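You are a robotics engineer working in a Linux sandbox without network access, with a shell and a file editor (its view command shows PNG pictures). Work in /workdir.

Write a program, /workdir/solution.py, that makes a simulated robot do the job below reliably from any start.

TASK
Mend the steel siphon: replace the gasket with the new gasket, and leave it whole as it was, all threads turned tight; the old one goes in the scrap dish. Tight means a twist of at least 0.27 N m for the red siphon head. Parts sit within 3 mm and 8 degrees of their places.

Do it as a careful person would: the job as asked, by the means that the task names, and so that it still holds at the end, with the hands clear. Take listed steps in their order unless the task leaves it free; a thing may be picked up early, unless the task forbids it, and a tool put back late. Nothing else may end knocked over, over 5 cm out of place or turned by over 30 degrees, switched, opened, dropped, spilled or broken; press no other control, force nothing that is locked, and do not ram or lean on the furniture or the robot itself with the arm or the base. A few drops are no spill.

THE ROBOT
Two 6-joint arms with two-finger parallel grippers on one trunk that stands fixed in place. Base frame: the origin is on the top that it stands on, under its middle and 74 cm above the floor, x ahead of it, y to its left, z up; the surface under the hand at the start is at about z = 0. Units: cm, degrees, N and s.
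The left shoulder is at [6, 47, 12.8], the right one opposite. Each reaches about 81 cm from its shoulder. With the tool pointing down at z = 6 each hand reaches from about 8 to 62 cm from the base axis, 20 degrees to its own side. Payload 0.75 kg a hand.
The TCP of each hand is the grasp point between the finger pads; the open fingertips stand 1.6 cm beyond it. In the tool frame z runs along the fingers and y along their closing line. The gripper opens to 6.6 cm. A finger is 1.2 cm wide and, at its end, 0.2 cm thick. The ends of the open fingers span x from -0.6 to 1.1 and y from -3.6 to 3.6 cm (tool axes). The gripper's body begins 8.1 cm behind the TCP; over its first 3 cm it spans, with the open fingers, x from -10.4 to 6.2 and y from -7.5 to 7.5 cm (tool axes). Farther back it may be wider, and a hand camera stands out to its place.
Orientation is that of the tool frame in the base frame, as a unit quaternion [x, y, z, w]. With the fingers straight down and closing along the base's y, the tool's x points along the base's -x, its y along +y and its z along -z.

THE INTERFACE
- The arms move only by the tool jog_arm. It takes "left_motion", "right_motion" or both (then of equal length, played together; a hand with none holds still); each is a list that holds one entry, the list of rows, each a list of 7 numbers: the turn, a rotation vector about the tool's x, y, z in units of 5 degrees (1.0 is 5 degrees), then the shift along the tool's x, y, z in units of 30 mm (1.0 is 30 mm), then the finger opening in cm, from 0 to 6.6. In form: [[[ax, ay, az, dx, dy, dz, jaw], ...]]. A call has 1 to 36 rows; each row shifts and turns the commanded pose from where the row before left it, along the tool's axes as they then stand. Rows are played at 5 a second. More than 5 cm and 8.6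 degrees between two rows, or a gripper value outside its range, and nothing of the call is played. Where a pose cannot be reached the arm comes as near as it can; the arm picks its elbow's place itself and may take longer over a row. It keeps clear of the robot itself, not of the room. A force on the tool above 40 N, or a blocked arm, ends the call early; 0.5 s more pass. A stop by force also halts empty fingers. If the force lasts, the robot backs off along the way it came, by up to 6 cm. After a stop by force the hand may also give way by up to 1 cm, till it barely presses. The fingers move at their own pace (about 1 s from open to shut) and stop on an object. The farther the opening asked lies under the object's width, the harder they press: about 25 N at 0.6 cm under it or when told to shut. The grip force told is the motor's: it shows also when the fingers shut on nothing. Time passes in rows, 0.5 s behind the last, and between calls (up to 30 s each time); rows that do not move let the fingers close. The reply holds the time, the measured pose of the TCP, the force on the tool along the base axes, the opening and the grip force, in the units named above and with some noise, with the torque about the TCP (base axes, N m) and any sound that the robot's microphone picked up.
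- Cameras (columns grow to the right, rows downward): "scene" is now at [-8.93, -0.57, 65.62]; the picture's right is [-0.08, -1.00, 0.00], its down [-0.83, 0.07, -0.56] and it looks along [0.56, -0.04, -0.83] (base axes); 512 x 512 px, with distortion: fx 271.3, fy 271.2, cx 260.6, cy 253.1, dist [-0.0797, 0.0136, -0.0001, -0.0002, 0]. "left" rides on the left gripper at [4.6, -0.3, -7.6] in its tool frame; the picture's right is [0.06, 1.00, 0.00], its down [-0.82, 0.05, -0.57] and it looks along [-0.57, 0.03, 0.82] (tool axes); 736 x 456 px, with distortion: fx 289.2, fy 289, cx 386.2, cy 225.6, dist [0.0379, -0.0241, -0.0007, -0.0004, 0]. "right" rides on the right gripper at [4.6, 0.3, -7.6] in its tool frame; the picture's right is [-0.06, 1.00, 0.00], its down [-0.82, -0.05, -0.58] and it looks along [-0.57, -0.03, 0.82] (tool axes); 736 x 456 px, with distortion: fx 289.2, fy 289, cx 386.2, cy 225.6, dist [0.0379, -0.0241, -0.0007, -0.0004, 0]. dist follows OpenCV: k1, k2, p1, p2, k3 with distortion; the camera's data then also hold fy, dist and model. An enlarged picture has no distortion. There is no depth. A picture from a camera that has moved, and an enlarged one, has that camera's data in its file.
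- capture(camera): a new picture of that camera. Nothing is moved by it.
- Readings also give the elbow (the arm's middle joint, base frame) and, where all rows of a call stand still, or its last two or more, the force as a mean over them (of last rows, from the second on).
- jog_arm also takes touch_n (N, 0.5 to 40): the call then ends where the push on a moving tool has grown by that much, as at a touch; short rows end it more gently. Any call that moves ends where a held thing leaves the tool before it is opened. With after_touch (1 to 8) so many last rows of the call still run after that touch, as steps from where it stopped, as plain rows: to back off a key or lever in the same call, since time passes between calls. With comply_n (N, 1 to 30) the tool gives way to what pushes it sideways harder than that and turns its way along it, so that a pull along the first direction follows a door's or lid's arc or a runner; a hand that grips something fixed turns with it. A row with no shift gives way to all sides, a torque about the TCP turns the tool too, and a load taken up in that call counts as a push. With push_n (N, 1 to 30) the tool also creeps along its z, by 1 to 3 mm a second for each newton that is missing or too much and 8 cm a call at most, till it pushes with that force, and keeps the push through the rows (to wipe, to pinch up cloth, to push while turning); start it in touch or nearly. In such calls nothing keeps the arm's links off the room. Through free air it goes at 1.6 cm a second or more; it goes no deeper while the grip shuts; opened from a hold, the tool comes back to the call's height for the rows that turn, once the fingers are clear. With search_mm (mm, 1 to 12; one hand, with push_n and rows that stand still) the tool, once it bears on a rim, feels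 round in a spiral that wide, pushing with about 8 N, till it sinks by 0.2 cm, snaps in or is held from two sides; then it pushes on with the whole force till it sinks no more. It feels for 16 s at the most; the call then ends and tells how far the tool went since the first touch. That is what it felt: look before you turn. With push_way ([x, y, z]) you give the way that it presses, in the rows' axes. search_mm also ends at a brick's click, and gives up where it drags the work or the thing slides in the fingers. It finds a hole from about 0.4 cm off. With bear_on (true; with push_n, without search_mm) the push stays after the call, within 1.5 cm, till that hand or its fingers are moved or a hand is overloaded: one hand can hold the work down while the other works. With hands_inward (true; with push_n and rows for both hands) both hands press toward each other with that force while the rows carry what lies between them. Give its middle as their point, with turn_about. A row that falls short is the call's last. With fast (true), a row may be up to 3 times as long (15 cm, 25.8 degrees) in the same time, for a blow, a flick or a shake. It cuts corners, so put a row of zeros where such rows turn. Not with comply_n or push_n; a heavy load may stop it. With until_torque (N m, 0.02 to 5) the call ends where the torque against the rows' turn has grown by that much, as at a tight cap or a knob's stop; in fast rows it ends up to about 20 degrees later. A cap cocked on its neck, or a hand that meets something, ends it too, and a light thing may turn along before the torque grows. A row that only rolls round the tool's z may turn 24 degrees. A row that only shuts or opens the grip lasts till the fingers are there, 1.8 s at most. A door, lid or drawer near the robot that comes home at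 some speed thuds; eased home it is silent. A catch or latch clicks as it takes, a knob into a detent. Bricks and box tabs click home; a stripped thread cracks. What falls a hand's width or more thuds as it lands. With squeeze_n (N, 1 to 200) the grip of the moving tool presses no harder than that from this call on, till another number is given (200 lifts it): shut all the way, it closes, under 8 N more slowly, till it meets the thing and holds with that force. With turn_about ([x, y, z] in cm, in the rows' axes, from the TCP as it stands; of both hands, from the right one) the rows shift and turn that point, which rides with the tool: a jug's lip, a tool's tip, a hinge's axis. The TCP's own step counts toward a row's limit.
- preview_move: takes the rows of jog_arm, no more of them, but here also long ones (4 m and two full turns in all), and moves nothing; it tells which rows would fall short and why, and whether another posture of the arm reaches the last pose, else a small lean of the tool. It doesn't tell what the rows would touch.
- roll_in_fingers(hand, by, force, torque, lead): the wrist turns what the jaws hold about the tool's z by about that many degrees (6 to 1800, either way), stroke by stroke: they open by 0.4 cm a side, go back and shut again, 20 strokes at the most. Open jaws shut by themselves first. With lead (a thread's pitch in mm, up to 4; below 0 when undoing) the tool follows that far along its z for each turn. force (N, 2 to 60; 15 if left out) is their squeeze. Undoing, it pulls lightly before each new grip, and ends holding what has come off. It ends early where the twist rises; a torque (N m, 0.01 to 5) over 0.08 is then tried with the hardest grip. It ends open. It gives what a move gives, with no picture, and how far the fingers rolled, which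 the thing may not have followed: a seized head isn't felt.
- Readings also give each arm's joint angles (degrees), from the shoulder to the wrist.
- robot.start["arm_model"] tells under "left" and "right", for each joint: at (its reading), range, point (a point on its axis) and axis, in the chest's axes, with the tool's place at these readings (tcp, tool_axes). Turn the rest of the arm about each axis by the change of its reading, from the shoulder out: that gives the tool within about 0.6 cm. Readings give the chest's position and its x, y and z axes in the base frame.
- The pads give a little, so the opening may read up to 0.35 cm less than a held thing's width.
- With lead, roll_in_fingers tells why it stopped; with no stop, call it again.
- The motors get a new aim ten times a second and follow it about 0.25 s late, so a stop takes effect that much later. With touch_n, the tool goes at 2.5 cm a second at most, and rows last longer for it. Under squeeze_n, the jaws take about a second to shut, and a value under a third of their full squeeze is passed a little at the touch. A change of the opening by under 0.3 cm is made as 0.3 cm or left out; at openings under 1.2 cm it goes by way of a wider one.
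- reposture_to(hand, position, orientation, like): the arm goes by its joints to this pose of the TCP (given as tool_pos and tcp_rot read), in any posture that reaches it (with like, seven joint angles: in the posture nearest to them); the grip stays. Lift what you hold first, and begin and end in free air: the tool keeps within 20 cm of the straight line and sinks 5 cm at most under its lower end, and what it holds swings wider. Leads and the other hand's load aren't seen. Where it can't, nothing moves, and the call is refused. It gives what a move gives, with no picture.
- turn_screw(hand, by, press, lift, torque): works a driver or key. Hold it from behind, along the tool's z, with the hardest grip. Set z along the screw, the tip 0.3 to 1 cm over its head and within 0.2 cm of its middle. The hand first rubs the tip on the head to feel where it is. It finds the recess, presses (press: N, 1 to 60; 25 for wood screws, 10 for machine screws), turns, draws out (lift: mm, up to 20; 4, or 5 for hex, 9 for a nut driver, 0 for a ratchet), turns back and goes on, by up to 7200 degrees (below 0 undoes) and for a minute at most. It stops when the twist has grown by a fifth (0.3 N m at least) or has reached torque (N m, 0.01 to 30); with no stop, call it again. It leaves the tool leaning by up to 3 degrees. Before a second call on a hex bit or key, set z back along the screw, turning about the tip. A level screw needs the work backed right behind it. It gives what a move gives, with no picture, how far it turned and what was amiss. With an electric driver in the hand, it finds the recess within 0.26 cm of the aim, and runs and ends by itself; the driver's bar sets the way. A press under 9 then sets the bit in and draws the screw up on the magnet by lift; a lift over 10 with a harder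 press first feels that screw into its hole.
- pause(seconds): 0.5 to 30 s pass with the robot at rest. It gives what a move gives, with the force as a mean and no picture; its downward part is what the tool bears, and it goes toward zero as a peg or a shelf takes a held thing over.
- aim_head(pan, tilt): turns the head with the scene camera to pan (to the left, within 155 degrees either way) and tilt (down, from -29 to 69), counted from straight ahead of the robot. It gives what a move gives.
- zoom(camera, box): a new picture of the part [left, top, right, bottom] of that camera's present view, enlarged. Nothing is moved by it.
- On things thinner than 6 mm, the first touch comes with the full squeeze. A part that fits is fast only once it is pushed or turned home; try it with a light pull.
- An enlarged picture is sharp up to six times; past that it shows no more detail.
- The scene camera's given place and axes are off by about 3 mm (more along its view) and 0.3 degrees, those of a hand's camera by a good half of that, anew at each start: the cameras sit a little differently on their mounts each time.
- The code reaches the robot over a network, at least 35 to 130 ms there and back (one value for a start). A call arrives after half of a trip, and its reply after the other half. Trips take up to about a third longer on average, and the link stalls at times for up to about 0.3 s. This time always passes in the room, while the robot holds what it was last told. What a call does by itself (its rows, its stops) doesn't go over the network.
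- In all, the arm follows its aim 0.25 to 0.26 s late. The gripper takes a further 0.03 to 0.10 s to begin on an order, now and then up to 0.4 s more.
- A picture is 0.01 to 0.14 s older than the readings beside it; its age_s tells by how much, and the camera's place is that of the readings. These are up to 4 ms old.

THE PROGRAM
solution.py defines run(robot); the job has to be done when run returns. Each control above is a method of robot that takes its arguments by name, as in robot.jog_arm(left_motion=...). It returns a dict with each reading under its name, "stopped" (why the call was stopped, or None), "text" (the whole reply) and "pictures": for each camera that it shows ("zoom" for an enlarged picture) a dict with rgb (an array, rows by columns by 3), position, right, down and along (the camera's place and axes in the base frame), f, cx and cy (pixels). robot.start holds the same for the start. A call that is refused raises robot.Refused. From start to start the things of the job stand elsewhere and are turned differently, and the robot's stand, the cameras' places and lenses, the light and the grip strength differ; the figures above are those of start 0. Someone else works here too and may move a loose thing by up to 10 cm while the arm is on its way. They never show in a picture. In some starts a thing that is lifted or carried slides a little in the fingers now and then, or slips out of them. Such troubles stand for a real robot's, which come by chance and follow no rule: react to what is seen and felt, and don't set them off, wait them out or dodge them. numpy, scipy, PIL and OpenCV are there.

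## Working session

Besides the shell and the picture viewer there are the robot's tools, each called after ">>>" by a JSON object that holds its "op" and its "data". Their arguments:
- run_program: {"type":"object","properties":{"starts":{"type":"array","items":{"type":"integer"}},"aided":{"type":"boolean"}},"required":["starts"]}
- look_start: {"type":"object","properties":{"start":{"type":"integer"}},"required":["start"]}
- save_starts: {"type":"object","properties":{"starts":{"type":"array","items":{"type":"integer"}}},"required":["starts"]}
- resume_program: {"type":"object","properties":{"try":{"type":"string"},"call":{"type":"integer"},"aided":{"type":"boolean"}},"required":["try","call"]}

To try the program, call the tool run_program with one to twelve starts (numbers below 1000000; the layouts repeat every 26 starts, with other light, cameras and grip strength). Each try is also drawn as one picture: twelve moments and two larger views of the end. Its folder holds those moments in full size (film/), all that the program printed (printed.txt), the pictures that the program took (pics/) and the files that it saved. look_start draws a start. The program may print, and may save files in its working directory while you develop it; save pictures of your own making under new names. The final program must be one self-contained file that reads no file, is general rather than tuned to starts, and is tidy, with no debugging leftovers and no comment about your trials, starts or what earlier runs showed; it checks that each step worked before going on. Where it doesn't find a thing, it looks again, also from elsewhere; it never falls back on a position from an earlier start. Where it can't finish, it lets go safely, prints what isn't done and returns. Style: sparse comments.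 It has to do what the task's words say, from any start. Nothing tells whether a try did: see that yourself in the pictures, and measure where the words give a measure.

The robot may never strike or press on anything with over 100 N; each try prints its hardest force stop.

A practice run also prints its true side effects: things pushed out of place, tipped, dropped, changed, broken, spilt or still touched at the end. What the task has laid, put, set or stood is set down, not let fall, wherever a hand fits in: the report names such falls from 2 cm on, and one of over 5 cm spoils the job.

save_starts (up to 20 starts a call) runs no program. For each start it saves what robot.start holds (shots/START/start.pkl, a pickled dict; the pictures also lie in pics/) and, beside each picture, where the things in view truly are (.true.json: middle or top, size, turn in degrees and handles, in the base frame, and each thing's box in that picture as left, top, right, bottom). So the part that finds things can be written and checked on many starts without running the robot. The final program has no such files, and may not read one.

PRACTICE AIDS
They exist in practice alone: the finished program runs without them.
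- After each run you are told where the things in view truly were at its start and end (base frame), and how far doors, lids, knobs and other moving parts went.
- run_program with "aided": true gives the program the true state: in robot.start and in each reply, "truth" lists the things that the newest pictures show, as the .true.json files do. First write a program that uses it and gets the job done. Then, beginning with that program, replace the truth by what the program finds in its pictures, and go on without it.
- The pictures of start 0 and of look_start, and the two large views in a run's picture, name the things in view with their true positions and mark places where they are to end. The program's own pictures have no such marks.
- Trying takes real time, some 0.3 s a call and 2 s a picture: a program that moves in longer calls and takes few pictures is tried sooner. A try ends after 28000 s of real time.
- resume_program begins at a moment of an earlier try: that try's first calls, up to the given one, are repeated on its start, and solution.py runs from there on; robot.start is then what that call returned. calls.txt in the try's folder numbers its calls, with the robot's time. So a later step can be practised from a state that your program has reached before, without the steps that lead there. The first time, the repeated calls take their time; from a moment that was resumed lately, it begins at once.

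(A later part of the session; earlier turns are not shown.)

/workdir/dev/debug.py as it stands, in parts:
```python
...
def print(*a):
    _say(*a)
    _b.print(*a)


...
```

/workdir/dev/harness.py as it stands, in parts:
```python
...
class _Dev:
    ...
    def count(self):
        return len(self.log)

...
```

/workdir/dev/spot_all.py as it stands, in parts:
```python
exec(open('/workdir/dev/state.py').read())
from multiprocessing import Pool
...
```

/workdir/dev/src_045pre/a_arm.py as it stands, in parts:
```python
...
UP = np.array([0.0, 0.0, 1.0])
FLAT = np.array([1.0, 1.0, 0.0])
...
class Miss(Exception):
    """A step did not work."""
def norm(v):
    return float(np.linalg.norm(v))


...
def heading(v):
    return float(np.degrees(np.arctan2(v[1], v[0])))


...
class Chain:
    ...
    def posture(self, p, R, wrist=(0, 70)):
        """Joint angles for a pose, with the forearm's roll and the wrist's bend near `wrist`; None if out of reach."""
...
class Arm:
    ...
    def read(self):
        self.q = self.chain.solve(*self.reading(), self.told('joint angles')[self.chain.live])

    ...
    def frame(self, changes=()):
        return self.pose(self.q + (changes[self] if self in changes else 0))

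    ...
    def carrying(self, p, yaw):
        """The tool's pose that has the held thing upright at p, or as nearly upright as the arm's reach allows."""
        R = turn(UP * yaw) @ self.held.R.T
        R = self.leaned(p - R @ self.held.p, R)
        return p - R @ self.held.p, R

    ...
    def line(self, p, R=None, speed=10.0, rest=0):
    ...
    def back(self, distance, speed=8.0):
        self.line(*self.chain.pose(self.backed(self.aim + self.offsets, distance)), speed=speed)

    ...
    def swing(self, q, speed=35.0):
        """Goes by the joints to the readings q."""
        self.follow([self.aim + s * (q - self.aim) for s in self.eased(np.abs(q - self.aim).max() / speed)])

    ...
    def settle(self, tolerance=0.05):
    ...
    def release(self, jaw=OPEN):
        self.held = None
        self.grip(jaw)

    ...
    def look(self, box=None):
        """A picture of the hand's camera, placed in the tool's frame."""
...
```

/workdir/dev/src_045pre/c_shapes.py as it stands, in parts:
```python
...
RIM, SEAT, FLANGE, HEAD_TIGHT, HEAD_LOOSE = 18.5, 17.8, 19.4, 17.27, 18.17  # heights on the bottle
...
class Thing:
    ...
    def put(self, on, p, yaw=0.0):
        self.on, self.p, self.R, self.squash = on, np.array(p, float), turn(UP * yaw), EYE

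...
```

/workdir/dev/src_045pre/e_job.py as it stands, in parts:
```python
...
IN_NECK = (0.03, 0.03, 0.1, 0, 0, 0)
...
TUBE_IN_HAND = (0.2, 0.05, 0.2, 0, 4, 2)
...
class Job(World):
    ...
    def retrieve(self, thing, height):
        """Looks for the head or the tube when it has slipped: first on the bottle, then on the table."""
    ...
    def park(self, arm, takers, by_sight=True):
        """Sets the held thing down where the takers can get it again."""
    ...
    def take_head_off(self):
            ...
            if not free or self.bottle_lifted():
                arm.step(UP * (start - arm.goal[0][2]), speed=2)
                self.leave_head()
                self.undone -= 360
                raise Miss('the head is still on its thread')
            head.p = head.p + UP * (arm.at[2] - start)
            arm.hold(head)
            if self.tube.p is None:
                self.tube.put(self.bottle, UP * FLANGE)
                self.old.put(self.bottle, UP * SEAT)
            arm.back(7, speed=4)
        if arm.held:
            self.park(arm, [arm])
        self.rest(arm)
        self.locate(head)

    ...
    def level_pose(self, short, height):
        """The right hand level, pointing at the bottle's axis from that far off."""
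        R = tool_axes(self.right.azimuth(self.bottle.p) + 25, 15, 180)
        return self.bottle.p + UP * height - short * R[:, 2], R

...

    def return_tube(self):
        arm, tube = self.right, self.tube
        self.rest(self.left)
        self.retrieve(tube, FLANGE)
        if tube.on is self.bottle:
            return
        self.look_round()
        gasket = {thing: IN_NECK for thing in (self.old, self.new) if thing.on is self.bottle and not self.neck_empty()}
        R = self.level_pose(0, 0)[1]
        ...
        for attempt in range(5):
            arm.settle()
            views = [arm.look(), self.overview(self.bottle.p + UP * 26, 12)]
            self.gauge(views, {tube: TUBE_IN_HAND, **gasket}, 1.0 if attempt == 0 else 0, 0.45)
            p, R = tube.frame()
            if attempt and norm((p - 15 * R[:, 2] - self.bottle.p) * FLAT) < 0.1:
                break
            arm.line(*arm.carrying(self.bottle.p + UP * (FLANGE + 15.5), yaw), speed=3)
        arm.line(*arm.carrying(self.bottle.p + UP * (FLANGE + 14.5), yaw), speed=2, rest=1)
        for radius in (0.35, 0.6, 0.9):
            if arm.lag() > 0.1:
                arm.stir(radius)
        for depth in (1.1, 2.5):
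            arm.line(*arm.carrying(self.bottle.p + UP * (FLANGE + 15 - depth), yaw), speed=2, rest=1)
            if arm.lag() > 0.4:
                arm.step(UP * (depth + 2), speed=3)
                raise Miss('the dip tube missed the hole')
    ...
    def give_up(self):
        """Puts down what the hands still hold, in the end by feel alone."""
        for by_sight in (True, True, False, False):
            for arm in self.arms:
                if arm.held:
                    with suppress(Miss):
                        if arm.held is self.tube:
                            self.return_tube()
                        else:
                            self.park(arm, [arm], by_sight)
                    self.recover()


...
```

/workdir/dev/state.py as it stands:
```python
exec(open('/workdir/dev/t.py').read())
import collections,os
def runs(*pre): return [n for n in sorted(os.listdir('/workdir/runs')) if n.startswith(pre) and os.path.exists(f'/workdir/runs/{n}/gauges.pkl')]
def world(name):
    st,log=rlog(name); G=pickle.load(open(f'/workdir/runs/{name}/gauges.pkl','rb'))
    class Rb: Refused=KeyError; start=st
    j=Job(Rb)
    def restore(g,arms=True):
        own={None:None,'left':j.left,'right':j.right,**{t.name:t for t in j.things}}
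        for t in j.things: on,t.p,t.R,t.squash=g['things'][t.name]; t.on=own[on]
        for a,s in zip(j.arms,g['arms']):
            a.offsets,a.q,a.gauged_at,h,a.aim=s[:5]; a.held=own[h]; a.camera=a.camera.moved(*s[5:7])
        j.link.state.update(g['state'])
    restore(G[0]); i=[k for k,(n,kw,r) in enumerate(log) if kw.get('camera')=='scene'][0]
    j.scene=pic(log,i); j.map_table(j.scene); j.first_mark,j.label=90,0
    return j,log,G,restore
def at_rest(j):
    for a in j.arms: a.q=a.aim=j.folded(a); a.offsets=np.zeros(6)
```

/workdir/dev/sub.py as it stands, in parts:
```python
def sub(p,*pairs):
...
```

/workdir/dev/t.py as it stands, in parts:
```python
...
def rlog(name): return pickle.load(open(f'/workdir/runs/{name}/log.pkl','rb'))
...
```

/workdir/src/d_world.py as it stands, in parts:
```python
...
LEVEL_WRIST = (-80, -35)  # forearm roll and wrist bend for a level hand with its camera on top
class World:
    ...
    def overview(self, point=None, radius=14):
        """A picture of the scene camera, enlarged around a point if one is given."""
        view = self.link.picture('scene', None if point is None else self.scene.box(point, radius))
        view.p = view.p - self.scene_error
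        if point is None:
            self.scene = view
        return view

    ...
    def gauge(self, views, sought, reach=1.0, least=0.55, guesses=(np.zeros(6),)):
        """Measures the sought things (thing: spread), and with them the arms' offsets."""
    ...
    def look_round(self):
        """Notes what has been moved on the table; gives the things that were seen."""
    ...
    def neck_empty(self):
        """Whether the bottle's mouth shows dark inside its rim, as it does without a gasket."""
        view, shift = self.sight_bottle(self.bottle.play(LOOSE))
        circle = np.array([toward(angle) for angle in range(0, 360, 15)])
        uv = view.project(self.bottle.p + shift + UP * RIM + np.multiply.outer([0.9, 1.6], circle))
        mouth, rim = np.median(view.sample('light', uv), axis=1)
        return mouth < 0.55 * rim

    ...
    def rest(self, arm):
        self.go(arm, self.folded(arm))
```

View /workdir/pics/m.png

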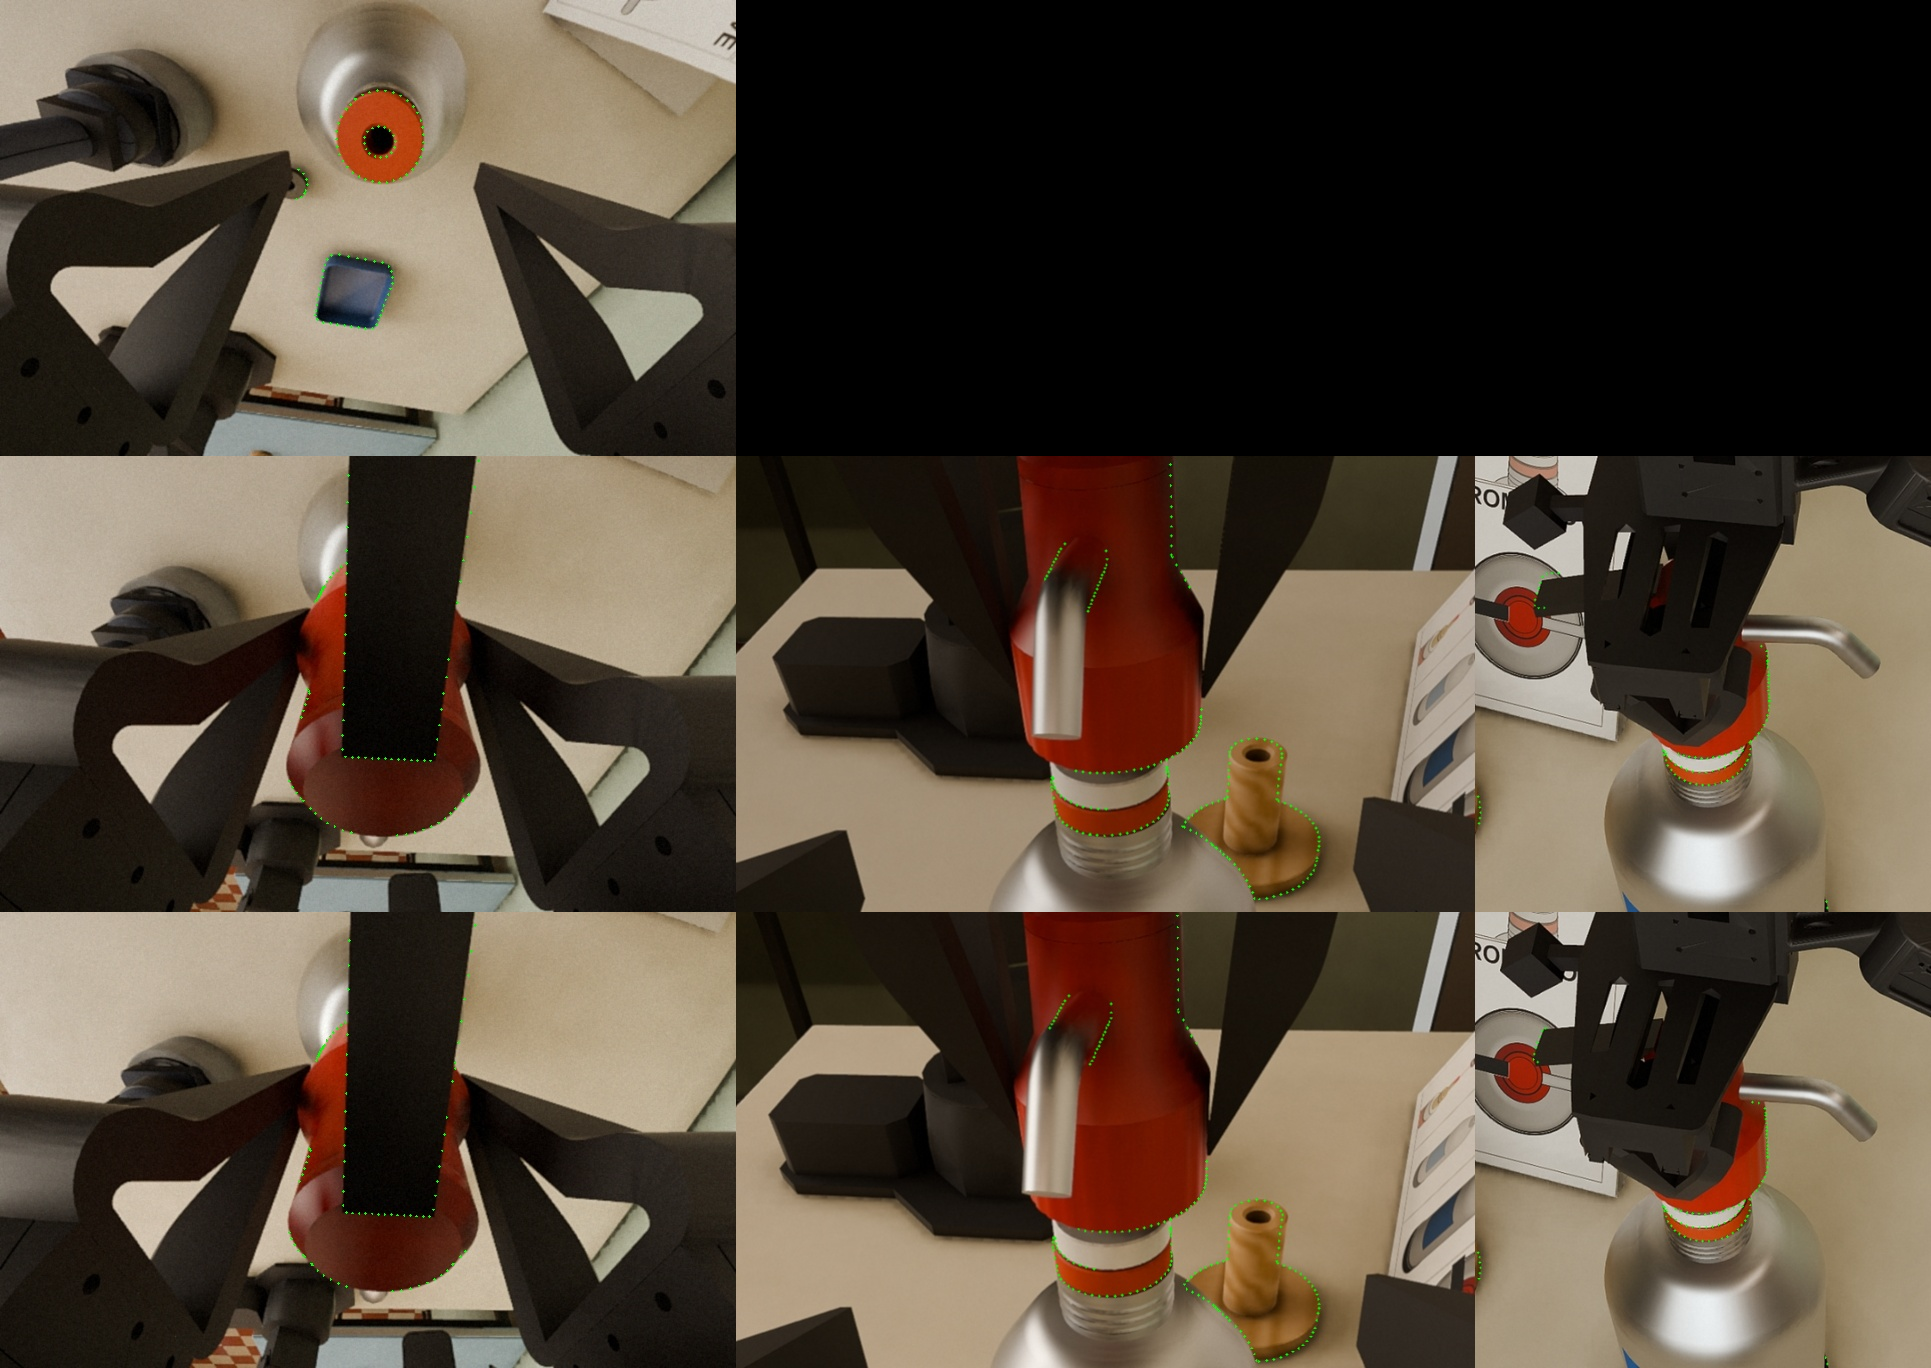

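```bash
cd /workdir/runs; for p in 030 031 032 033 034 035 036 037 038 039 040 041 042 043 044 045; do n=$(ls -d ${p}_* 2>/dev/null | wc -l); echo "== $p ($n)"; cat ${p}_*/printed.txt 2>/dev/null | grep "^While" | cut -c1-130 | sort | uniq -c; done
```

```text
== 030 (12)
      3 While putting the old gasket in the dish: the old gasket did not show as expected.
      1 While putting the old gasket in the dish: the old gasket slipped out of the right hand.
      8 While putting the old gasket in the dish: the old gasket was not found.
      1 While putting the old gasket in the dish: the scrap dish was not found.
      1 While taking the old gasket out: the old gasket did not come out.
      3 While tightening the head: the head is short of its tight place.
== 031 (12)
      5 While fitting the new gasket: the left hand cannot get at the new gasket.
      1 While fitting the new gasket: the new gasket did not show as expected.
      1 While tightening the head: the head is short of its tight place.
== 032 (12)
      2 While fitting the new gasket: the new gasket did not show as expected.
      4 While putting the dip tube back: the dip tube missed the hole.
      1 While putting the old gasket in the dish: the old gasket did not show as expected.
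      1 While putting the old gasket in the dish: the old gasket is not in the dish.
== 033 (1)
      1 While putting the dip tube back: the dip tube and the new gasket did not show as expected.
== 034 (12)
      2 While fitting the new gasket: the new gasket did not show as expected.
      1 While putting the head on: the head did not go over the dip tube.
      2 While taking the head off: the bottle did not show as expected.
      1 While taking the old gasket out: the fingers shut to 3.6 cm, not on the old gasket.
      1 While taking the old gasket out: the fingers shut to 3.7 cm, not on the old gasket.
      1 While tightening the head: reposture_to was refused: it found no way there; nothing moved.
      3 While tightening the head: the head is short of its tight place.
== 035 (12)
      4 While putting the head on: the bottle did not show as expected.
      2 While putting the head on: the head did not show as expected.
      1 While putting the head on: the left arm stopped: stopped in row 9 (left hand): the arm was blocked (hand on the other arm); the co
      5 While tightening the head: the head is short of its tight place.
== 036 (12)
      1 While putting the old gasket in the dish: the old gasket did not show as expected.
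      5 While putting the old gasket in the dish: the old gasket was not found.
      1 While taking the head off: the left arm stopped: stopped in row 12 (left hand): the force on the tool passed its limit at 41 N (th
      1 While taking the head off: the left arm stopped: stopped in row 12 (left hand): the force on the tool passed its limit at 43 N (th
      1 While taking the head off: the left arm stopped: stopped in row 12 (left hand): the force on the tool passed its limit at 44 N (th
      2 While taking the head off: the left arm stopped: stopped in row 12 (left hand): the force on the tool passed its limit at 47 N (th
      1 While taking the head off: the left arm stopped: stopped in row 13 (left hand): the force on the tool passed its limit at 40 N (th
      1 While taking the old gasket out: the fingers shut to 3.7 cm, not on the old gasket.
      1 While tightening the head: the head is short of its tight place.
== 037 (12)
      6 While fitting the new gasket: the new gasket did not show as expected.
      1 While putting the head on: the head did not show as expected.
      1 While putting the old gasket in the dish: the old gasket did not show as expected.
      1 While taking the old gasket out: the old gasket slipped out of the left hand.
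== 038 (1)
      1 While taking the old gasket out: the old gasket slipped out of the left hand.
      1 While tightening the head: the head is short of its tight place.
== 039 (12)
      1 While fitting the new gasket: the new gasket did not show as expected.
      1 While putting the head on: the head did not show as expected.
      1 While putting the old gasket in the dish: the old gasket did not show as expected.
      3 While tightening the head: the head is short of its tight place.
== 040 (1)
== 041 (1)
== 042 (12)
      1 While putting the head on: the head did not show as expected.
      6 While taking the head off: the head did not show as expected.
== 043 (12)
      1 While fitting the new gasket: the new gasket did not show as expected.
      1 While putting the head on: the head did not show as expected.
== 044 (1)
      1 While putting the old gasket in the dish: the old gasket did not show as expected.
      5 While putting the old gasket in the dish: the right arm stopped: it could not reach its aim.
== 045 (1)
      1 While fitting the new gasket: the left arm stopped: stopped in row 2 (left hand): the force on the tool passed its limit at 59 N (
      1 While putting the head on: the head did not go over the dip tube.
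      1 While putting the old gasket in the dish: the old gasket did not show as expected.
```

```bash
cd /workdir; cat src/c_shapes.py; grep -l "passed its limit" runs/*/printed.txt
```

```text
def gasket_shape(stuff):
    return Lathe((0, 0, stuff), (1.08, 0, stuff), (1.25, 0.7, stuff), (1.85, 0.7, stuff), (1.85, 1.6, stuff),
                 (0.66, 1.6, 'hole'), (0.55, 1.45, 'hole'), (0.55, 0.1, 'hole'), (0, 0.1))


BOTTLE = [Lathe((0, 0, 'black'), (5.5, 0, 'black'), (5.5, 1.33, 'black'), (5.22, 1.5, 'steel'), (5.22, 12.3, 'steel'),
                (4.9, 13.6, 'steel'), (4.0, 14.8, 'steel'), (2.6, 16.0, 'steel'), (1.85, 16.6, 'steel'),
                (1.85, 18.5, 'steel'), (1.3, 18.5, 'black'), (1.3, 15, 'black'), (0, 15))]
HEAD = [Lathe((2.1, 0, 'vague'), (2.6, 0, 'red'), (2.6, 3.0, 'red'), (1.8, 4.4, 'red'), (1.8, 7.0, 'red'),
              (1.4, 7.4, 'red'), (0, 7.4)),
        Hull('grey', ([1.17], [-0.7, 0.7], [7.0, 7.55]), ([5.94], [-0.7, 0.7], [5.9, 6.22])),
        Hull('steel', ([-1.7, -4.6], [-0.52, 0.52], [5.07, 5.43]), ([-1.7, -4.6], [-0.2, 0.2], [4.78, 5.72])),
        Hull('vague', ([-4.6], [-0.6, 0.6], [4.5, 5.9]), ([-5.8], [-0.6, 0.6], [5.6]), ([-7.1], [-0.6, 0.6], [3, 4.4]))]
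TUBE = [Lathe((0, -15, 'white'), (0.5, -15, 'white'), (0.5, 0, 'white'), (1.8, 0, 'white'), (1.8, 0.9, 'white'),
              (1.02, 0.9, 'brass'), (1.02, 2.2, 'brass'), (0.75, 2.2, 'vague'), (0.8, 4.4, 'vague'), (0, 4.4))]
STAND = [Lathe((0, 0, 'wood'), (4.45, 0, 'wood'), (4.45, 1.2, 'wood'), (1.5, 1.2, 'wood'), (1.5, 7.5, 'wood'), (0, 7.5))]
DISH = [Hull('blue', ([-6.5, 6.5], [-4.1, 4.1], [2.5]), ([-5.6, 5.6], [-5, 5], [2.5]),
             ([-6.25, 6.25], [-3.85, 3.85], [0]), ([-5.35, 5.35], [-4.75, 4.75], [0]), hollow=True)]
MAST = [Lathe((0, 0, 'vague'), (5.1, 0, 'vague'), (5.1, 5.5, 'vague'), (4.2, 6, 'vague'), (3.5, 10.5, 'vague'), (0, 10.5)),
        Hull('vague', ([-2.5, 2.3], [-2, 2], [9]), ([-18, -8], [-2.2, 2.2], [33])),
        Hull('vague', ([-30, -16], [-2.5, 2.5], [33]), ([-24, -11], [-2.5, 2.5], [60]))]
ARM_BASE = Lathe((0, 0, 'vague'), (11, 0, 'vague'), (11, 2.5, 'vague'), (6.5, 2.5, 'vague'), (6.5, 18, 'vague'), (0, 18))

# A finger in the tool's frame, with its pad at y = 0, and the blocks of the gripper's body.
FINGER_TIP = Hull('black', ([-0.18, 0.80], [0, 0.2], [1.67]), ([-0.80, 1.84], [0, 0.65], [-2]))
FINGER_ROOT = Hull('vague', ([-1.0, 2.05], [-0.1, 0.95], [-1.7]), ([-2, 4], [-0.1, 5], [-6]))
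FINGER_BULK = Hull('vague', ([-0.35, 0.95], [-0.12, 0.4], [1.85]), ([-0.95, 2.1], [-0.12, 1.2], [-2]),
                   ([-2.8, 3.2], [-0.12, 3.2], [-5]), ([-3, 3], [-0.12, 4.2], [-7.4]))
GRIPPER = [Hull('vague', ([-2.8, 2.8], [-7.5, 7.5], [-10.7, -8.1])), Hull('vague', ([0, 6.2], [-1.5, 1.5], [-9.6, -7.3])),
           Hull('vague', ([-11.3, -3], [-2.3, 2.3], [-14.6, -10.7])), Hull('vague', ([-3.3, 3.3], [-3.3, 3.3], [-23, -10.7]))]
LINK = Hull('vague', ([-3.2, 3.2], [-3.2, 3.2], [0, 32]))

RIM, SEAT, FLANGE, HEAD_TIGHT, HEAD_LOOSE = 18.5, 17.8, 19.4, 17.27, 18.17  # heights on the bottle
LABEL = 100  # degrees of the bottle's girth
DISH_FLOOR = 0.4
PITCH, THREAD = 0.3, 1080  # cm a turn, and degrees from tight to free


def fingers(gap, shape):
    return [(shape, np.array([0, side * gap / 2, 0]), np.diag([1.0, side, 1.0])) for side in (-1, 1)]


def surface(bodies):
    """Points on the surfaces of some bodies."""
    return np.vstack([shape.surface() @ axes.T + p for shape, p, axes in bodies])


class Thing:
    """A thing with its pose on the table, on another thing or in a hand."""

    def __init__(self, name, shapes, patch=None, yaws=(0,), width=0.0):
        self.name, self.shapes, self.patch, self.yaws, self.width = name, shapes, patch, yaws, width
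        self.on, self.p, self.R, self.squash = None, None, EYE, EYE
        self.round = len(yaws) == 1

    def frame(self, changes=()):
        """Its pose in the base frame, with `changes` made to it and to what carries it."""
        p, R = self.p, self.R
        if self in changes:
            p, R = p + changes[self][:3], turn(changes[self][3:]) @ R
        if self.on is None:
            return p, R
        origin, axes = self.on.frame(changes)
        return origin + axes @ p, axes @ R

    def adopt(self, change):
        self.p, self.R = self.p + change[:3], turn(change[3:]) @ self.R

    def bodies(self, changes=()):
        p, R = self.frame(changes)
        return [(shape, p, R @ self.squash) for shape in self.shapes]

    def put(self, on, p, yaw=0.0):
        self.on, self.p, self.R, self.squash = on, np.array(p, float), turn(UP * yaw), EYE

    def play(self, distance):
        """How far its place and turn on the table may be off, in cm and degrees."""
        return distance, distance, 0, 0, 0, 0 if self.round else 15 * distance

    @property
    def at(self):
        return self.frame()[0]

    @property
    def yaw(self):
        return heading(self.frame()[1][:, 0])
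runs/009_start0/printed.txt
runs/029_start17/printed.txt
runs/029_start23/printed.txt
runs/029_start6/printed.txt
runs/036_start72/printed.txt
runs/045_start102/printed.txt
```

```bash
cd /workdir; export OMP_NUM_THREADS=1; grep -h "passed its limit" runs/029_*/printed.txt runs/009_*/printed.txt | cut -c1-170; python3 - <<'E'
exec(open('dev/state.py').read())
log=rlog('045_start102')[1]
for i in range(362,367): print(i,log[i][2]['text'][:420].replace('\n',' | '))
# sounds in other runs
import re
c=collections.Counter()
for name in runs('039','043'):
    log=rlog(name)[1]
    for i,(n,kw,r) in enumerate(log):
        if isinstance(r,dict):
            for m in re.findall(r'[^.\n]*(?:click|thud|sound|heard|crack)[^.\n]*',r['text']): c[m[:80]]+=1
print(c)
E
```

```text
While fitting the new gasket: the left arm stopped: stopped in row 2 (left hand): the force on the tool passed its limit at 40 N (the readings are from after the stop); t
While fitting the new gasket: the left arm stopped: stopped in row 2 (left hand): the force on the tool passed its limit at 40 N (the readings are from after the stop); t
label 181 While taking the head off: the left arm stopped: stopped in row 1 (left hand): the force on the tool passed its limit at 40 N (the readings are from after the s
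17 down l p [25.68  4.89 25.  ] p-cmd [0. 0. 0.] rot [0. 0. 0.] F [-5.1  9.1 -5.4] M [-0.04 -0.02  0.03] gap 6.61 q [ 64.4  20.    0.   58.6   1.4  97.9 -30.2] stopped in
362 clock: 535.7 | left_tool_pos: [21.57, 8.95, 21.2] | left_tcp_rot: [0.63, 0.776, 0.023, 0.022] | left_ft_force: [1.4, -3.8, 10.9] | left_moment: [0.17, 0.1, 0.05] | left_finger_gap: 2.2 | left_gripper_force: 0.5 | left_joint angles: [69.5, 9.4, 0.0, 81.1, -3.6, 88.6, -8.6] | left_elbow: [9.8, 36.89, 41.4] | right_tool_pos: [53.47, -13.23, 37.7] | right_tcp_rot: [0.69, 0.396, 0.514, -0.319] | right_ft_force: [-0.2, 0.2, -0.3] | right_moment: 
363 clock: 536.7 | left_tool_pos: [21.56, 8.96, 21.09] | left_tcp_rot: [0.63, 0.776, 0.022, 0.023] | left_ft_force: [2.7, -5.2, 21.0] | left_moment: [0.17, 0.05, -0.02] | left_finger_gap: 2.2 | left_gripper_force: 0.5 | left_joint angles: [69.5, 9.4, 0.0, 81.4, -3.5, 88.3, -8.6] | left_elbow: [9.8, 36.89, 41.4] | right_tool_pos: [53.47, -13.23, 37.7] | right_tcp_rot: [0.69, 0.396, 0.514, -0.319] | right_ft_force: [-0.4, 0.4, -0.7] | right_momen
364 clock: 537.7 | left_tool_pos: [21.55, 8.96, 21.09] | left_tcp_rot: [0.63, 0.776, 0.022, 0.023] | left_ft_force: [2.0, -3.7, 24.6] | left_moment: [0.22, -0.08, 0.03] | left_finger_gap: 2.2 | left_gripper_force: 0.2 | left_joint angles: [69.5, 9.3, 0.0, 81.5, -3.5, 88.2, -8.6] | left_elbow: [9.81, 37.0, 41.42] | right_tool_pos: [53.47, -13.23, 37.7] | right_tcp_rot: [0.69, 0.396, 0.514, -0.319] | right_ft_force: [0.4, -0.2, -0.4] | right_mome
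365 clock: 539.0 | left_tool_pos: [21.28, 9.05, 21.09] | left_tcp_rot: [0.632, 0.775, 0.021, 0.02] | left_ft_force: [-0.3, 1.1, -0.8] | left_moment: [-0.09, 0.02, -0.05] | left_finger_gap: 2.18 | left_gripper_force: 0.1 | left_joint angles: [69.6, 9.2, 0.0, 81.7, -3.2, 88.4, -8.7] | left_elbow: [9.69, 36.99, 41.51] | right_tool_pos: [53.46, -13.22, 37.74] | right_tcp_rot: [0.69, 0.397, 0.515, -0.32] | right_ft_force: [3.6, 1.2, 1.1] | right_mom
366 clock: 540.7 | left_tool_pos: [21.35, 8.94, 21.08] | left_tcp_rot: [0.632, 0.775, 0.02, 0.022] | left_ft_force: [0.6, -3.7, 1.5] | left_mean force: [0.94, -1.42, 1.24] | left_moment: [0.08, 0.09, 0.0] | left_finger_gap: 6.55 | left_gripper_force: 0.2 | left_joint angles: [69.6, 9.2, 0.0, 81.7, -3.3, 88.2, -8.7] | left_elbow: [9.69, 36.99, 41.51] | right_tool_pos: [53.46, -13.22, 37.72] | right_tcp_rot: [0.69, 0.396, 0.515, -0.319] | right_f
Counter()
```

```bash
cd /workdir; export OMP_NUM_THREADS=1; python3 - <<'E'
exec(open('dev/sub.py').read())
s=open('src/e_job.py').read()
a=s.index("    def return_tube(self):"); b=s.index("        arm.line(*arm.carrying(self.bottle.p + UP * (FLANGE + 14.5), yaw), speed=2, rest=1)")
new='''    def hover_tube(self):
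        """Brings the tube's lower end over the bottle's mouth; gives how the tube is turned there."""
        arm = self.right
        yaw = heading(self.level_pose(0, 0)[1] @ self.tube.R[:, 0])
        q = arm.chain.posture(*arm.carrying(self.bottle.p + UP * (FLANGE + 17.5), yaw), LEVEL_WRIST)
        if q is None:
            raise Miss('the right hand cannot reach the bottle')
        arm.swing(q - arm.offsets, speed=15)
        return yaw

    def return_tube(self):
        arm, tube = self.right, self.tube
        self.rest(self.left)
        self.retrieve(tube, FLANGE)
        if tube.on is self.bottle:
            return
        self.look_round()
        gasket = {thing: IN_NECK for thing in (self.old, self.new) if thing.on is self.bottle and not self.neck_empty()}
        yaw = self.hover_tube()
        for attempt in range(5):
            arm.settle()
            views = [arm.look(), self.overview(self.bottle.p + UP * 26, 12)]
            self.gauge(views, {tube: TUBE_IN_HAND, **gasket}, 1.0 if attempt == 0 else 0, 0.45)
            p, R = tube.frame()
            if attempt and norm((p - 15 * R[:, 2] - self.bottle.p) * FLAT) < 0.1:
                break
            arm.line(*arm.carrying(self.bottle.p + UP * (FLANGE + 15.5), yaw), speed=3)
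        self.sink_tube(yaw)
        self.gauge([arm.look()], {tube: (0.05, 0.05, 0.4, 0, 0, 0)})

    def sink_tube(self, yaw):
        """Feels for the hole with the tube's end, and lets the tube down into it."""
        arm = self.right
'''
s=s[:a]+new+s[b:]
old='''        tube.put(self.bottle, UP * FLANGE)
        arm.release()
        arm.back(6)
        self.gauge([arm.look()], {tube: (0.05, 0.05, 0.4, 0, 0, 0)})
'''
assert s.count(old)==1
s=s.replace(old,'''        self.tube.put(self.bottle, UP * FLANGE)
        arm.release()
        arm.back(6)
''')
old='''                        if arm.held is self.tube:
                            self.return_tube()
                        else:
                            self.park(arm, [arm], by_sight)
'''
assert s.count(old)==1
s=s.replace(old,'''                        if arm.held is not self.tube:
                            self.park(arm, [arm], by_sight)
                        elif by_sight:
                            self.return_tube()
                        else:
                            self.sink_tube(self.hover_tube())
''')
open('src/e_job.py','w').write(s)
E
sed -n '/def hover_tube/,/# The gaskets/p' src/e_job.py; cat dev/mocks.sh; sed -n 1,200p dev/mock.py | cut -c1-200
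```

```text
    def hover_tube(self):
        """Brings the tube's lower end over the bottle's mouth; gives how the tube is turned there."""
        arm = self.right
        yaw = heading(self.level_pose(0, 0)[1] @ self.tube.R[:, 0])
        q = arm.chain.posture(*arm.carrying(self.bottle.p + UP * (FLANGE + 17.5), yaw), LEVEL_WRIST)
        if q is None:
            raise Miss('the right hand cannot reach the bottle')
        arm.swing(q - arm.offsets, speed=15)
        return yaw

    def return_tube(self):
        arm, tube = self.right, self.tube
        self.rest(self.left)
        self.retrieve(tube, FLANGE)
        if tube.on is self.bottle:
            return
        self.look_round()
        gasket = {thing: IN_NECK for thing in (self.old, self.new) if thing.on is self.bottle and not self.neck_empty()}
        yaw = self.hover_tube()
        for attempt in range(5):
            arm.settle()
            views = [arm.look(), self.overview(self.bottle.p + UP * 26, 12)]
            self.gauge(views, {tube: TUBE_IN_HAND, **gasket}, 1.0 if attempt == 0 else 0, 0.45)
            p, R = tube.frame()
            if attempt and norm((p - 15 * R[:, 2] - self.bottle.p) * FLAT) < 0.1:
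                break
            arm.line(*arm.carrying(self.bottle.p + UP * (FLANGE + 15.5), yaw), speed=3)
        self.sink_tube(yaw)
        self.gauge([arm.look()], {tube: (0.05, 0.05, 0.4, 0, 0, 0)})

    def sink_tube(self, yaw):
        """Feels for the hole with the tube's end, and lets the tube down into it."""
        arm = self.right
        arm.line(*arm.carrying(self.bottle.p + UP * (FLANGE + 14.5), yaw), speed=2, rest=1)
        for radius in (0.35, 0.6, 0.9):
            if arm.lag() > 0.1:
                arm.stir(radius)
        for depth in (1.1, 2.5):
            arm.line(*arm.carrying(self.bottle.p + UP * (FLANGE + 15 - depth), yaw), speed=2, rest=1)
            if arm.lag() > 0.4:
                arm.step(UP * (depth + 2), speed=3)
                raise Miss('the dip tube missed the hole')
        arm.line(*arm.carrying(self.bottle.p + UP * (FLANGE + 1), yaw), speed=4)
        arm.lower(FLANGE)
        self.tube.put(self.bottle, UP * FLANGE)
        arm.release()
        arm.back(6)

    # The gaskets
cd /workdir; export OMP_NUM_THREADS=1
for s in 0 3 5; do python3 dev/mock.py $s 2>&1 | tail -2 | cut -c1-200 & done; wait; for k in 1 2 3 4; do python3 dev/mock.py $k ${1:-0.1} $k 2>&1 | tail -2 | cut -c1-200 & done; wait
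"""Kinematic mock with an ideal 'vision', to exercise the Python paths: python3 dev/mock.py start [fail probability] [seed]"""
import sys,pickle,os,random,json
import numpy as np
start=int(sys.argv[1]); PF=float(sys.argv[2]) if len(sys.argv)>2 else 0; random.seed(int(sys.argv[3]) if len(sys.argv)>3 else 0)
text=open('/workdir/solution.py').read()
cut=text.index('import time as _time') if 'import time as _time' in text else len(text)
ns={}; exec(compile(text[:cut],'solution.py','exec'),ns); globals().update({k:v for k,v in ns.items() if k[0]!='_'})
os.makedirs('/tmp/mock',exist_ok=True); os.chdir('/tmp/mock')
S=pickle.load(open(f'/workdir/shots/{start}/start.pkl','rb'))
J={}
_init=Job.__init__
def init(self,r): _init(self,r); J['j']=self
Job.__init__=init
Arm.lead=lambda s,q: np.zeros(6)
Arm.calibrate_camera=lambda s: None
real_match=World.match; phase={'real':True}
def match(self,views,things,sought,spreads,reach,*a):
    if phase['real']: return real_match(self,views,things,sought,spreads,reach,*a)
    for t in sought: assert t in things,t.name
    for t in things: t.bodies({o:np.zeros(6) for o in spreads})
    return {o:np.zeros(6) for o in spreads},(0.2 if random.random()<PF else 0.9)
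World.match=match
_map=World.map_table
def mp(self,v): _map(self,v); phase['real']=False
World.map_table=mp
def label(self): return 180.0
World.label_heading=label
def empty(s):
    if s.old.on is s.bottle or s.new.on is s.bottle: return random.random()<PF
    return random.random()<0.5
World.neck_empty=empty
World.align_scene=lambda s: None
World.bottle_lifted=lambda s: random.random()<PF
_blobs=View.blobs
View.blobs=lambda s,*a: _blobs(s,*a) if phase['real'] else [J['j'].dish.p+9*(random.random()<PF)]
_spot=World.spot
def spot(self,thing,view,*a):
    if phase['real']: return _spot(self,thing,view,*a)
    if thing.p is None:
        if J.setdefault(thing.name,random.random()<0.5): return False
        thing.put(None,[14+random.random()*3,-3 if thing is self.old else 20,0])
    return random.random()>(0.5 if thing.on else PF)
World.spot=spot
class Rb:
    class Refused(Exception): pass
    start=S; clock=0; n=0
    def __init__(s):
        s.ch={a:Chain(S['arm_model'][a],np.array(S['chest position'],float)) for a in ('left','right')}
        s.cmd={a:(np.array(S[a+'_tool_pos'],float),Rotation.from_quat(S[a+'_tcp_rot']).as_matrix()) for a in s.ch}
        s.q={a:s.ch[a].solve(*s.cmd[a],np.array(S[a+'_joint angles'])[s.ch[a].live]) for a in s.ch}
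        s.gap={a:6.6 for a in s.ch}; s.cam={a:View(S['pictures'][a]).seen_from(*s.cmd[a]) for a in s.ch}
    def reply(s,stopped=None):
        r={'stopped':stopped,'text':'','clock':s.clock}; j=J['j']
        for a,c in s.ch.items():
            p,R=c.pose(s.q[a]); q=np.zeros(7); q[c.live]=s.q[a]
            tw=0.15+max(0,(30-j.undone)*0.014) if j.mark is not None else 0
            r.update({a+'_tool_pos':p,a+'_tcp_rot':Rotation.from_matrix(R).as_quat(),a+'_joint angles':q,a+'_finger_gap':s.gap[a],a+'_moment':[0,0,tw],a+'_gripper_force':0,a+'_ft_force':[0,0,0]})
        return r
    def jog_arm(s,left_motion=None,right_motion=None,**k):
        a='left' if left_motion else 'right'; rows=(left_motion or right_motion)[0]; j=J['j']; arm=j.left if a=='left' else j.right
        assert 1<=len(rows)<=36; s.clock+=0.2*len(rows)+0.6; s.n+=1
        for r in rows:
            lim=3 if k.get('fast') else 1
            assert norm(r[:3])*5<=8.6*lim and norm(r[3:6])*3<=5*lim and 0<=r[6]<=6.6,r
            p,R=s.cmd[a]; p,R=s.cmd[a]=p+R@np.array(r[3:6])*3,R@turn(np.array(r[:3])*5)
            if arm.held and arm.load.any() and arm.held is j.old: p=p+UP
            if arm.held:
                floor=arm.held.rest_z if hasattr(arm.held,'rest_z') else 0
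                if arm.held is j.tube: floor=FLANGE
                p=p+UP*max(0,floor-(p+R@arm.held.p)[2])
            s.q[a]=s.ch[a].solve(p,R,s.q[a])
            if norm(s.ch[a].pose(s.q[a])[0]-p)>0.5: print('UNREACHED',a,p)
            if r[6]>0: s.gap[a]=r[6]
            elif s.gap[a]>0.5 and not arm.held and s.prev.get(a,1)>0:
                t=min(j.known(),key=lambda t: norm(t.at+UP*(4 if t is j.head else 1)-p)+99*(t.width==0)); s.gap[a]=t.width if random.random()>PF else 0
            s.prev[a]=r[6]
        if arm.held and random.random()<PF/float(os.environ.get('SL',10)): s.gap[a]=0; return s.reply('left the tool')
        if random.random()<PF/30: s.cmd[a]=s.ch[a].pose(s.q[a]); return s.reply('force')
        return s.reply()
    prev={}
    def reposture_to(s,hand,position,orientation,like):
        s.cmd[hand]=np.array(position),Rotation.from_quat(orientation).as_matrix(); s.q[hand]=s.ch[hand].solve(*s.cmd[hand],np.array(like)[s.ch[hand].live]); s.clock+=2
        return s.reply()
    def aim_head(s,**k): return s.reply()
    def pause(s,**k): return s.reply()
    def capture(s,camera,box=None):
        d=dict(S['pictures'][camera])
        if camera!='scene':
            v=s.cam[camera].carried(*s.ch[camera].pose(s.q[camera])); d.update(position=v.p,right=v.R[0],down=v.R[1],along=v.R[2])
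        if box is not None: assert 0<=box[0]<box[2]<=d['rgb'].shape[1] and 0<=box[1]<box[3]<=d['rgb'].shape[0],box
        return {'pictures':{camera:d,'zoom':d}}
    zoom=capture
if cut<len(text): exec(compile('\n'*text[:cut].count('\n')+text[cut:],'solution.py','exec'),ns)
r=Rb(); ns['run'](r); print('clock',round(r.clock),'jogs',r.n,[a.held and a.held.name for a in J['j'].arms])
```

```bash
cd /workdir; sed -n '107,$p' src/b_vis.py
```

```text
class Lathe:
    """A turned shape: (radius, height, material of the piece that starts there), bottom to top."""

    def __init__(self, *profile):
        self.rz = np.array([p[:2] for p in profile], float)
        self.stuff = [p[2] for p in profile[:-1]]
        self.middle = UP * self.rz[:, 1].mean()

    def points(self, s):
        i = s[:, 0].astype(int)
        r, z = (self.rz[i] + s[:, 1:2] * (self.rz[i + 1] - self.rz[i])).T
        return np.column_stack([r * np.cos(s[:, 2]), r * np.sin(s[:, 2]), z])

    def surface(self):
        return self.points(np.array([(i, t, a) for i, (start, end) in enumerate(zip(self.rz, self.rz[1:]))
                                     for t in np.arange(0, 1, 2 / norm(end - start))
                                     for a in np.arange(0, 6.2, 1.5 / max(start[0], end[0], 1))]))

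    def borders(self, eye, step):
        """Places (piece, fraction, angle) on rims and flanks, and a neighbour of each along its line."""
        places, beside = [], []
        distance, bearing = max(np.hypot(*eye[:2]), 1e-6), np.arctan2(eye[1], eye[0])
        for i, ((r0, z0), (r1, z1)) in enumerate(zip(self.rz, self.rz[1:])):
            if r0 > 0:
                a = np.linspace(0, 2 * np.pi, int(np.clip(2 * np.pi * r0 / step, 16, 90)), endpoint=False)
                places.append(np.column_stack([0 * a + i, 0 * a, a]))
                beside.append(places[-1] + [0, 0, 0.01])
            cosine = (r0 - (r1 - r0) / (z1 - z0) * (z0 - eye[2])) / distance if z1 != z0 else 1
            if abs(cosine) < 1:
                n = int(np.clip(np.hypot(r1 - r0, z1 - z0) / step, 1, 40))
                t = (np.arange(n) + 0.5) / n
                for side in (-1, 1):
                    places.append(np.column_stack([0 * t + i, t, 0 * t + bearing + side * np.arccos(cosine)]))
                    beside.append(places[-1] + [0, 0.01, 0])
        return np.vstack(places), np.vstack(beside)

    def cast(self, o, d):
        """The distance to the first hit of each ray, and the piece that it hits."""
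        best, piece = np.full(len(d), np.inf), np.zeros(len(d), int)
        with np.errstate(all='ignore'):
            for i, ((r0, z0), (r1, z1)) in enumerate(zip(self.rz, self.rz[1:])):
                if z1 == z0:
                    t = (z0 - o[2]) / d[:, 2]
                    r = np.hypot(o[0] + t * d[:, 0], o[1] + t * d[:, 1])
                    hits = [(t, (r - r0) * (r - r1) <= 0)]
                else:
                    k = (r1 - r0) / (z1 - z0)
                    r = r0 + k * (o[2] - z0)
                    a = d[:, 0] ** 2 + d[:, 1] ** 2 - (k * d[:, 2]) ** 2
                    b = d[:, :2] @ o[:2] - k * r * d[:, 2]
                    root = np.sqrt(b * b - a * (o[:2] @ o[:2] - r * r))
                    hits = [(t, (o[2] + t * d[:, 2] - z0) * (o[2] + t * d[:, 2] - z1) <= 0)
                            for t in ((-b - root) / a, (-b + root) / a)]
                for t, within in hits:
                    nearer = within & (t > 0) & (t < best)
                    best[nearer], piece[nearer] = t[nearer], i
        return best, piece


class Hull:
    """A convex shape of one material around the corners of some blocks (xs, ys, zs)."""

    def __init__(self, stuff, *blocks, hollow=False):
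        self.hollow = hollow
        self.corners = np.array([(x, y, z) for xs, ys, zs in blocks for x in xs for y in ys for z in zs], float)
        self.stuff, self.hull, self.middle = [stuff], ConvexHull(self.corners), self.corners.mean(0)

    def points(self, s):
        a, b = self.corners[s[:, 0].astype(int)], self.corners[s[:, 2].astype(int)]
        return a + s[:, 1:2] * (b - a)

    def edges(self, between, step):
        """Places (corner, fraction, corner) along the edges between a face and those of its neighbours that are marked."""
        places = []
        for i, k in zip(*np.nonzero(between)):
            a, b = np.delete(self.hull.simplices[i], k)
            n = int(np.clip(norm(self.corners[a] - self.corners[b]) / step, 1, 20))
            places += [(a, t, b) for t in (np.arange(n) + 0.5) / n]
        return np.array(places).reshape(-1, 3)

    def surface(self):
        normals = self.hull.equations[:, :3] @ [1, 2.3, 4.9]
        return np.vstack([self.corners, self.points(self.edges(normals[:, None] > normals[self.hull.neighbors] + 1e-6, 1.5))])

    def distance(self, points):
        """At most the distance from the nearest of the points."""
        return (points @ self.hull.equations[:, :3].T + self.hull.equations[:, 3]).max(1).min()

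    def borders(self, eye, step):
        """Places on the silhouette, and a neighbour of each along its line."""
        facing = self.hull.equations @ np.append(eye, 1) > 0
        places = self.edges(facing[:, None] & ~facing[self.hull.neighbors], step)
        return places, places + [0, 0.01, 0]

    def cast(self, o, d):
        slope = d @ self.hull.equations[:, :3].T
        with np.errstate(all='ignore'):
            t = -(self.hull.equations @ np.append(o, 1)) / slope
        near, far = np.where(slope < 0, t, -np.inf).max(1), np.where(slope >= 0, t, np.inf).min(1)
        return np.where((near > 0) & (near <= far), far if self.hollow else near, np.inf), np.zeros(len(d), int)


def stuff_at(view, bodies, uv):
    """The material that each pixel should show, and how far off it is. A body is (shape, place, axes)."""
    d = view.rays(uv)
    stuff, best = np.full(len(d), '', object), np.full(len(d), np.inf)
    for shape, p, axes in bodies:
        back = np.linalg.inv(axes)
        t, piece = shape.cast(back @ (view.p - p), d @ back.T)
        nearer = t < best
        stuff[nearer], best[nearer] = np.array(shape.stuff, object)[piece[nearer]], t[nearer]
    return stuff, best


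class Outline:
    """The borders between materials that a view should show of some bodies, and where it does show them."""

    def __init__(self, view, bodies):
        found = []
        for k, (shape, p, axes) in enumerate(bodies):
            if set(shape.stuff) == {'vague'}:
                continue
            eye = np.linalg.solve(axes, view.p - p)
            places, beside = shape.borders(eye, 7 * norm(eye - shape.middle) / view.f[0])
            local = shape.points(places)
            world = local @ axes.T + p
            uv = view.project(world)
            keep = view.shows(uv) & ((world - view.p) @ view.R[2] > 1)
            if not keep.any():
                continue
            local, world, uv = local[keep], world[keep], uv[keep]
            n = (view.project(shape.points(beside[keep]) @ axes.T + p) - uv)[:, ::-1] * [1, -1]
            n /= np.linalg.norm(n, axis=1, keepdims=True) + 1e-12
            (a, far_a), (b, far_b) = stuff_at(view, bodies, uv - 0.25 * n), stuff_at(view, bodies, uv + 0.25 * n)
            in_front = np.minimum(far_a, far_b) > np.linalg.norm(world - view.p, axis=1) - 0.6
            for i in np.nonzero((a != b) & (a != 'vague') & (b != 'vague') & in_front)[0]:
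                stuff = next((s for s in TINTS if s in (a[i], b[i])), None)
                if stuff:
                    found.append((k, local[i], uv[i], n[i] if a[i] == stuff else -n[i], stuff, '' in (a[i], b[i])))
        nothing = np.zeros(0, int), np.zeros((0, 3)), np.zeros((0, 2)), np.zeros((0, 2)), (), ()
        self.body, self.local, self.uv, self.normal, self.stuff, self.outer = map(np.array, zip(*found) if found else nothing)
        self.view, self.wanted = view, self.body

    def keep(self, which):
        for name in ('body', 'local', 'uv', 'normal', 'stuff', 'outer'):
            setattr(self, name, getattr(self, name)[which])
        return self

    def brightness(self, uv):
        """Samples each border's own channel at its row of pixels."""
        values = np.zeros(uv.shape[:2])
        for stuff in set(self.stuff):
            values[self.stuff == stuff] = self.view.sample(stuff, uv[self.stuff == stuff])
        return values

    def contrast(self, inside, outside):
        """Grey may be lighter than what lies behind it, or darker."""
        return np.where((self.stuff == 'grey')[:, None], abs(inside - outside), inside - outside)

    def best_shift(self, reach):
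        """The shift in the picture that lays the whole outline on the strongest edges, and their strength."""
        step = max(reach / 20, 1.0)
        shifts = np.mgrid[-20:21, -20:21].reshape(2, -1).T * step
        uv, across = self.uv[:, None] + shifts, (1.5 + step) * self.normal[:, None]
        drop = np.clip(self.contrast(self.brightness(uv - across), self.brightness(uv + across)), -0.1, 0.3).mean(0)
        best = np.argmax(drop * (1 - 0.15 * (shifts ** 2).sum(1) / (20 * step) ** 2))
        return shifts[best], drop[best]

    def seek(self, reach):
        """Moves each border to the nearest strong edge across it, and drops those that have none."""
        if not len(self.body):
            return self
        t = np.arange(-reach - 2, reach + 2.01, 0.5)
        lines = self.uv[:, None] + t[:, None] * self.normal[:, None]
        along = self.normal[:, None, ::-1] * [1, -1]
        level = sum(self.brightness(lines + k * along) for k in (-1.5, 0, 1.5)) / 3
        drop, t = self.contrast(level[:, :-4], level[:, 4:]), t[3:-3]
        peak = (drop[:, 1:-1] >= drop[:, :-2]) & (drop[:, 1:-1] >= drop[:, 2:])
        j = np.argmax(np.where(peak, np.minimum(drop[:, 1:-1], 0.3), 0) * np.exp(-0.5 * (t / reach) ** 2), axis=1)
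        i = np.arange(len(j))
        before, top, after = drop[i, j], drop[i, j + 1], drop[i, j + 2]
        fine = 0.25 * np.clip((before - after) / np.minimum(before - 2 * top + after, -1e-6), -1, 1)
        self.uv = self.uv + self.normal * (t[j] + fine)[:, None]
        dark_beyond = self.view.sample('light', self.uv + 2.5 * self.normal) < 0.25
        behind_robot = self.outer & ~np.isin(self.stuff, ('black', 'grey')) & dark_beyond
        self.wanted = self.body[~behind_robot]
        return self.keep((top > 0.06) & peak[i, j] & ~behind_robot & self.view.shows(self.uv))

    def world(self, bodies):
        points = np.zeros_like(self.local)
        for k, (_, p, axes) in enumerate(bodies):
            points[self.body == k] = self.local[self.body == k] @ axes.T + p
        return points

    def errors(self, view, bodies):
        return ((view.project(self.world(bodies)) - self.uv) * self.normal).sum(1)


def likeliest(errors, x, spread, noise, outlier):
    """Robust least squares; `spread` is how far each number is expected to lie from zero."""
    free = np.nonzero(spread)[0]
    x = x.copy()
    for _ in range(3):
        r = errors(x)
        J = np.column_stack([(errors(x + d) - r) / 1e-3 for d in 1e-3 * np.diag(spread)[free]])
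        w = 1 / (noise ** 2 * (1 + (r / outlier) ** 2))
        curvature, slope = J.T @ (w[:, None] * J) + np.eye(len(free)), J.T @ (w * r) + x[free] / spread[free]
        x[free] -= spread[free] * np.linalg.solve(curvature, slope)
    return x


def rough_fit(model, spread, groups, reach):
    """A first x, from sliding each group of bodies over each picture by up to `reach` cm."""
    x, marks = np.zeros(len(spread)), []
    for k, (view, bodies) in enumerate(model(x)):
        whole = Outline(view, bodies)
        for group in groups:
            outline = copy(whole).keep(np.isin(whole.body, group))
            if len(outline.uv) >= 8:
                middle = outline.world(bodies).mean(0)
                shift, strength = outline.best_shift(reach * view.f[0] / norm(middle - view.p))
                if strength > 0.08:
                    marks.append((k, outline, view.project(middle) + shift))

    def errors(x):
        scenes = model(x)
        return np.concatenate([scenes[k][0].project(o.world(scenes[k][1]).mean(0)) - uv for k, o, uv in marks])

    for outlier in (30, 10, 4) if marks else ():
        x = likeliest(errors, x, spread, 2.0, outlier)
    return x


def fit(model, spread, reaches=(12, 8, 5, 3), x=None):
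    """Fits x so that the outlines of model(x) = [(view, bodies), ...] lie on the pictures' edges.

    Gives x and, for each body, how many places of its outline agree and how many were looked for.
    """
    spread = np.asarray(spread, float)
    x = np.zeros(len(spread)) if x is None else x
    outlines = []

    def errors(x):
        return np.concatenate([o.errors(*scene) for o, scene in zip(outlines, model(x))])

    for reach in reaches:
        outlines = [Outline(*scene).seek(reach) for scene in model(x)]
        x = likeliest(errors, x, spread, max(0.9, reach / 4), max(0.6, reach / 5))
    agreeing = np.concatenate([o.body for o in outlines])[np.abs(errors(x)) < 1.5]
    wanted, count = np.concatenate([o.wanted for o in outlines]), max(len(bodies) for _, bodies in model(x))
    return x, np.bincount(agreeing, minlength=count), np.bincount(wanted, minlength=count)
```

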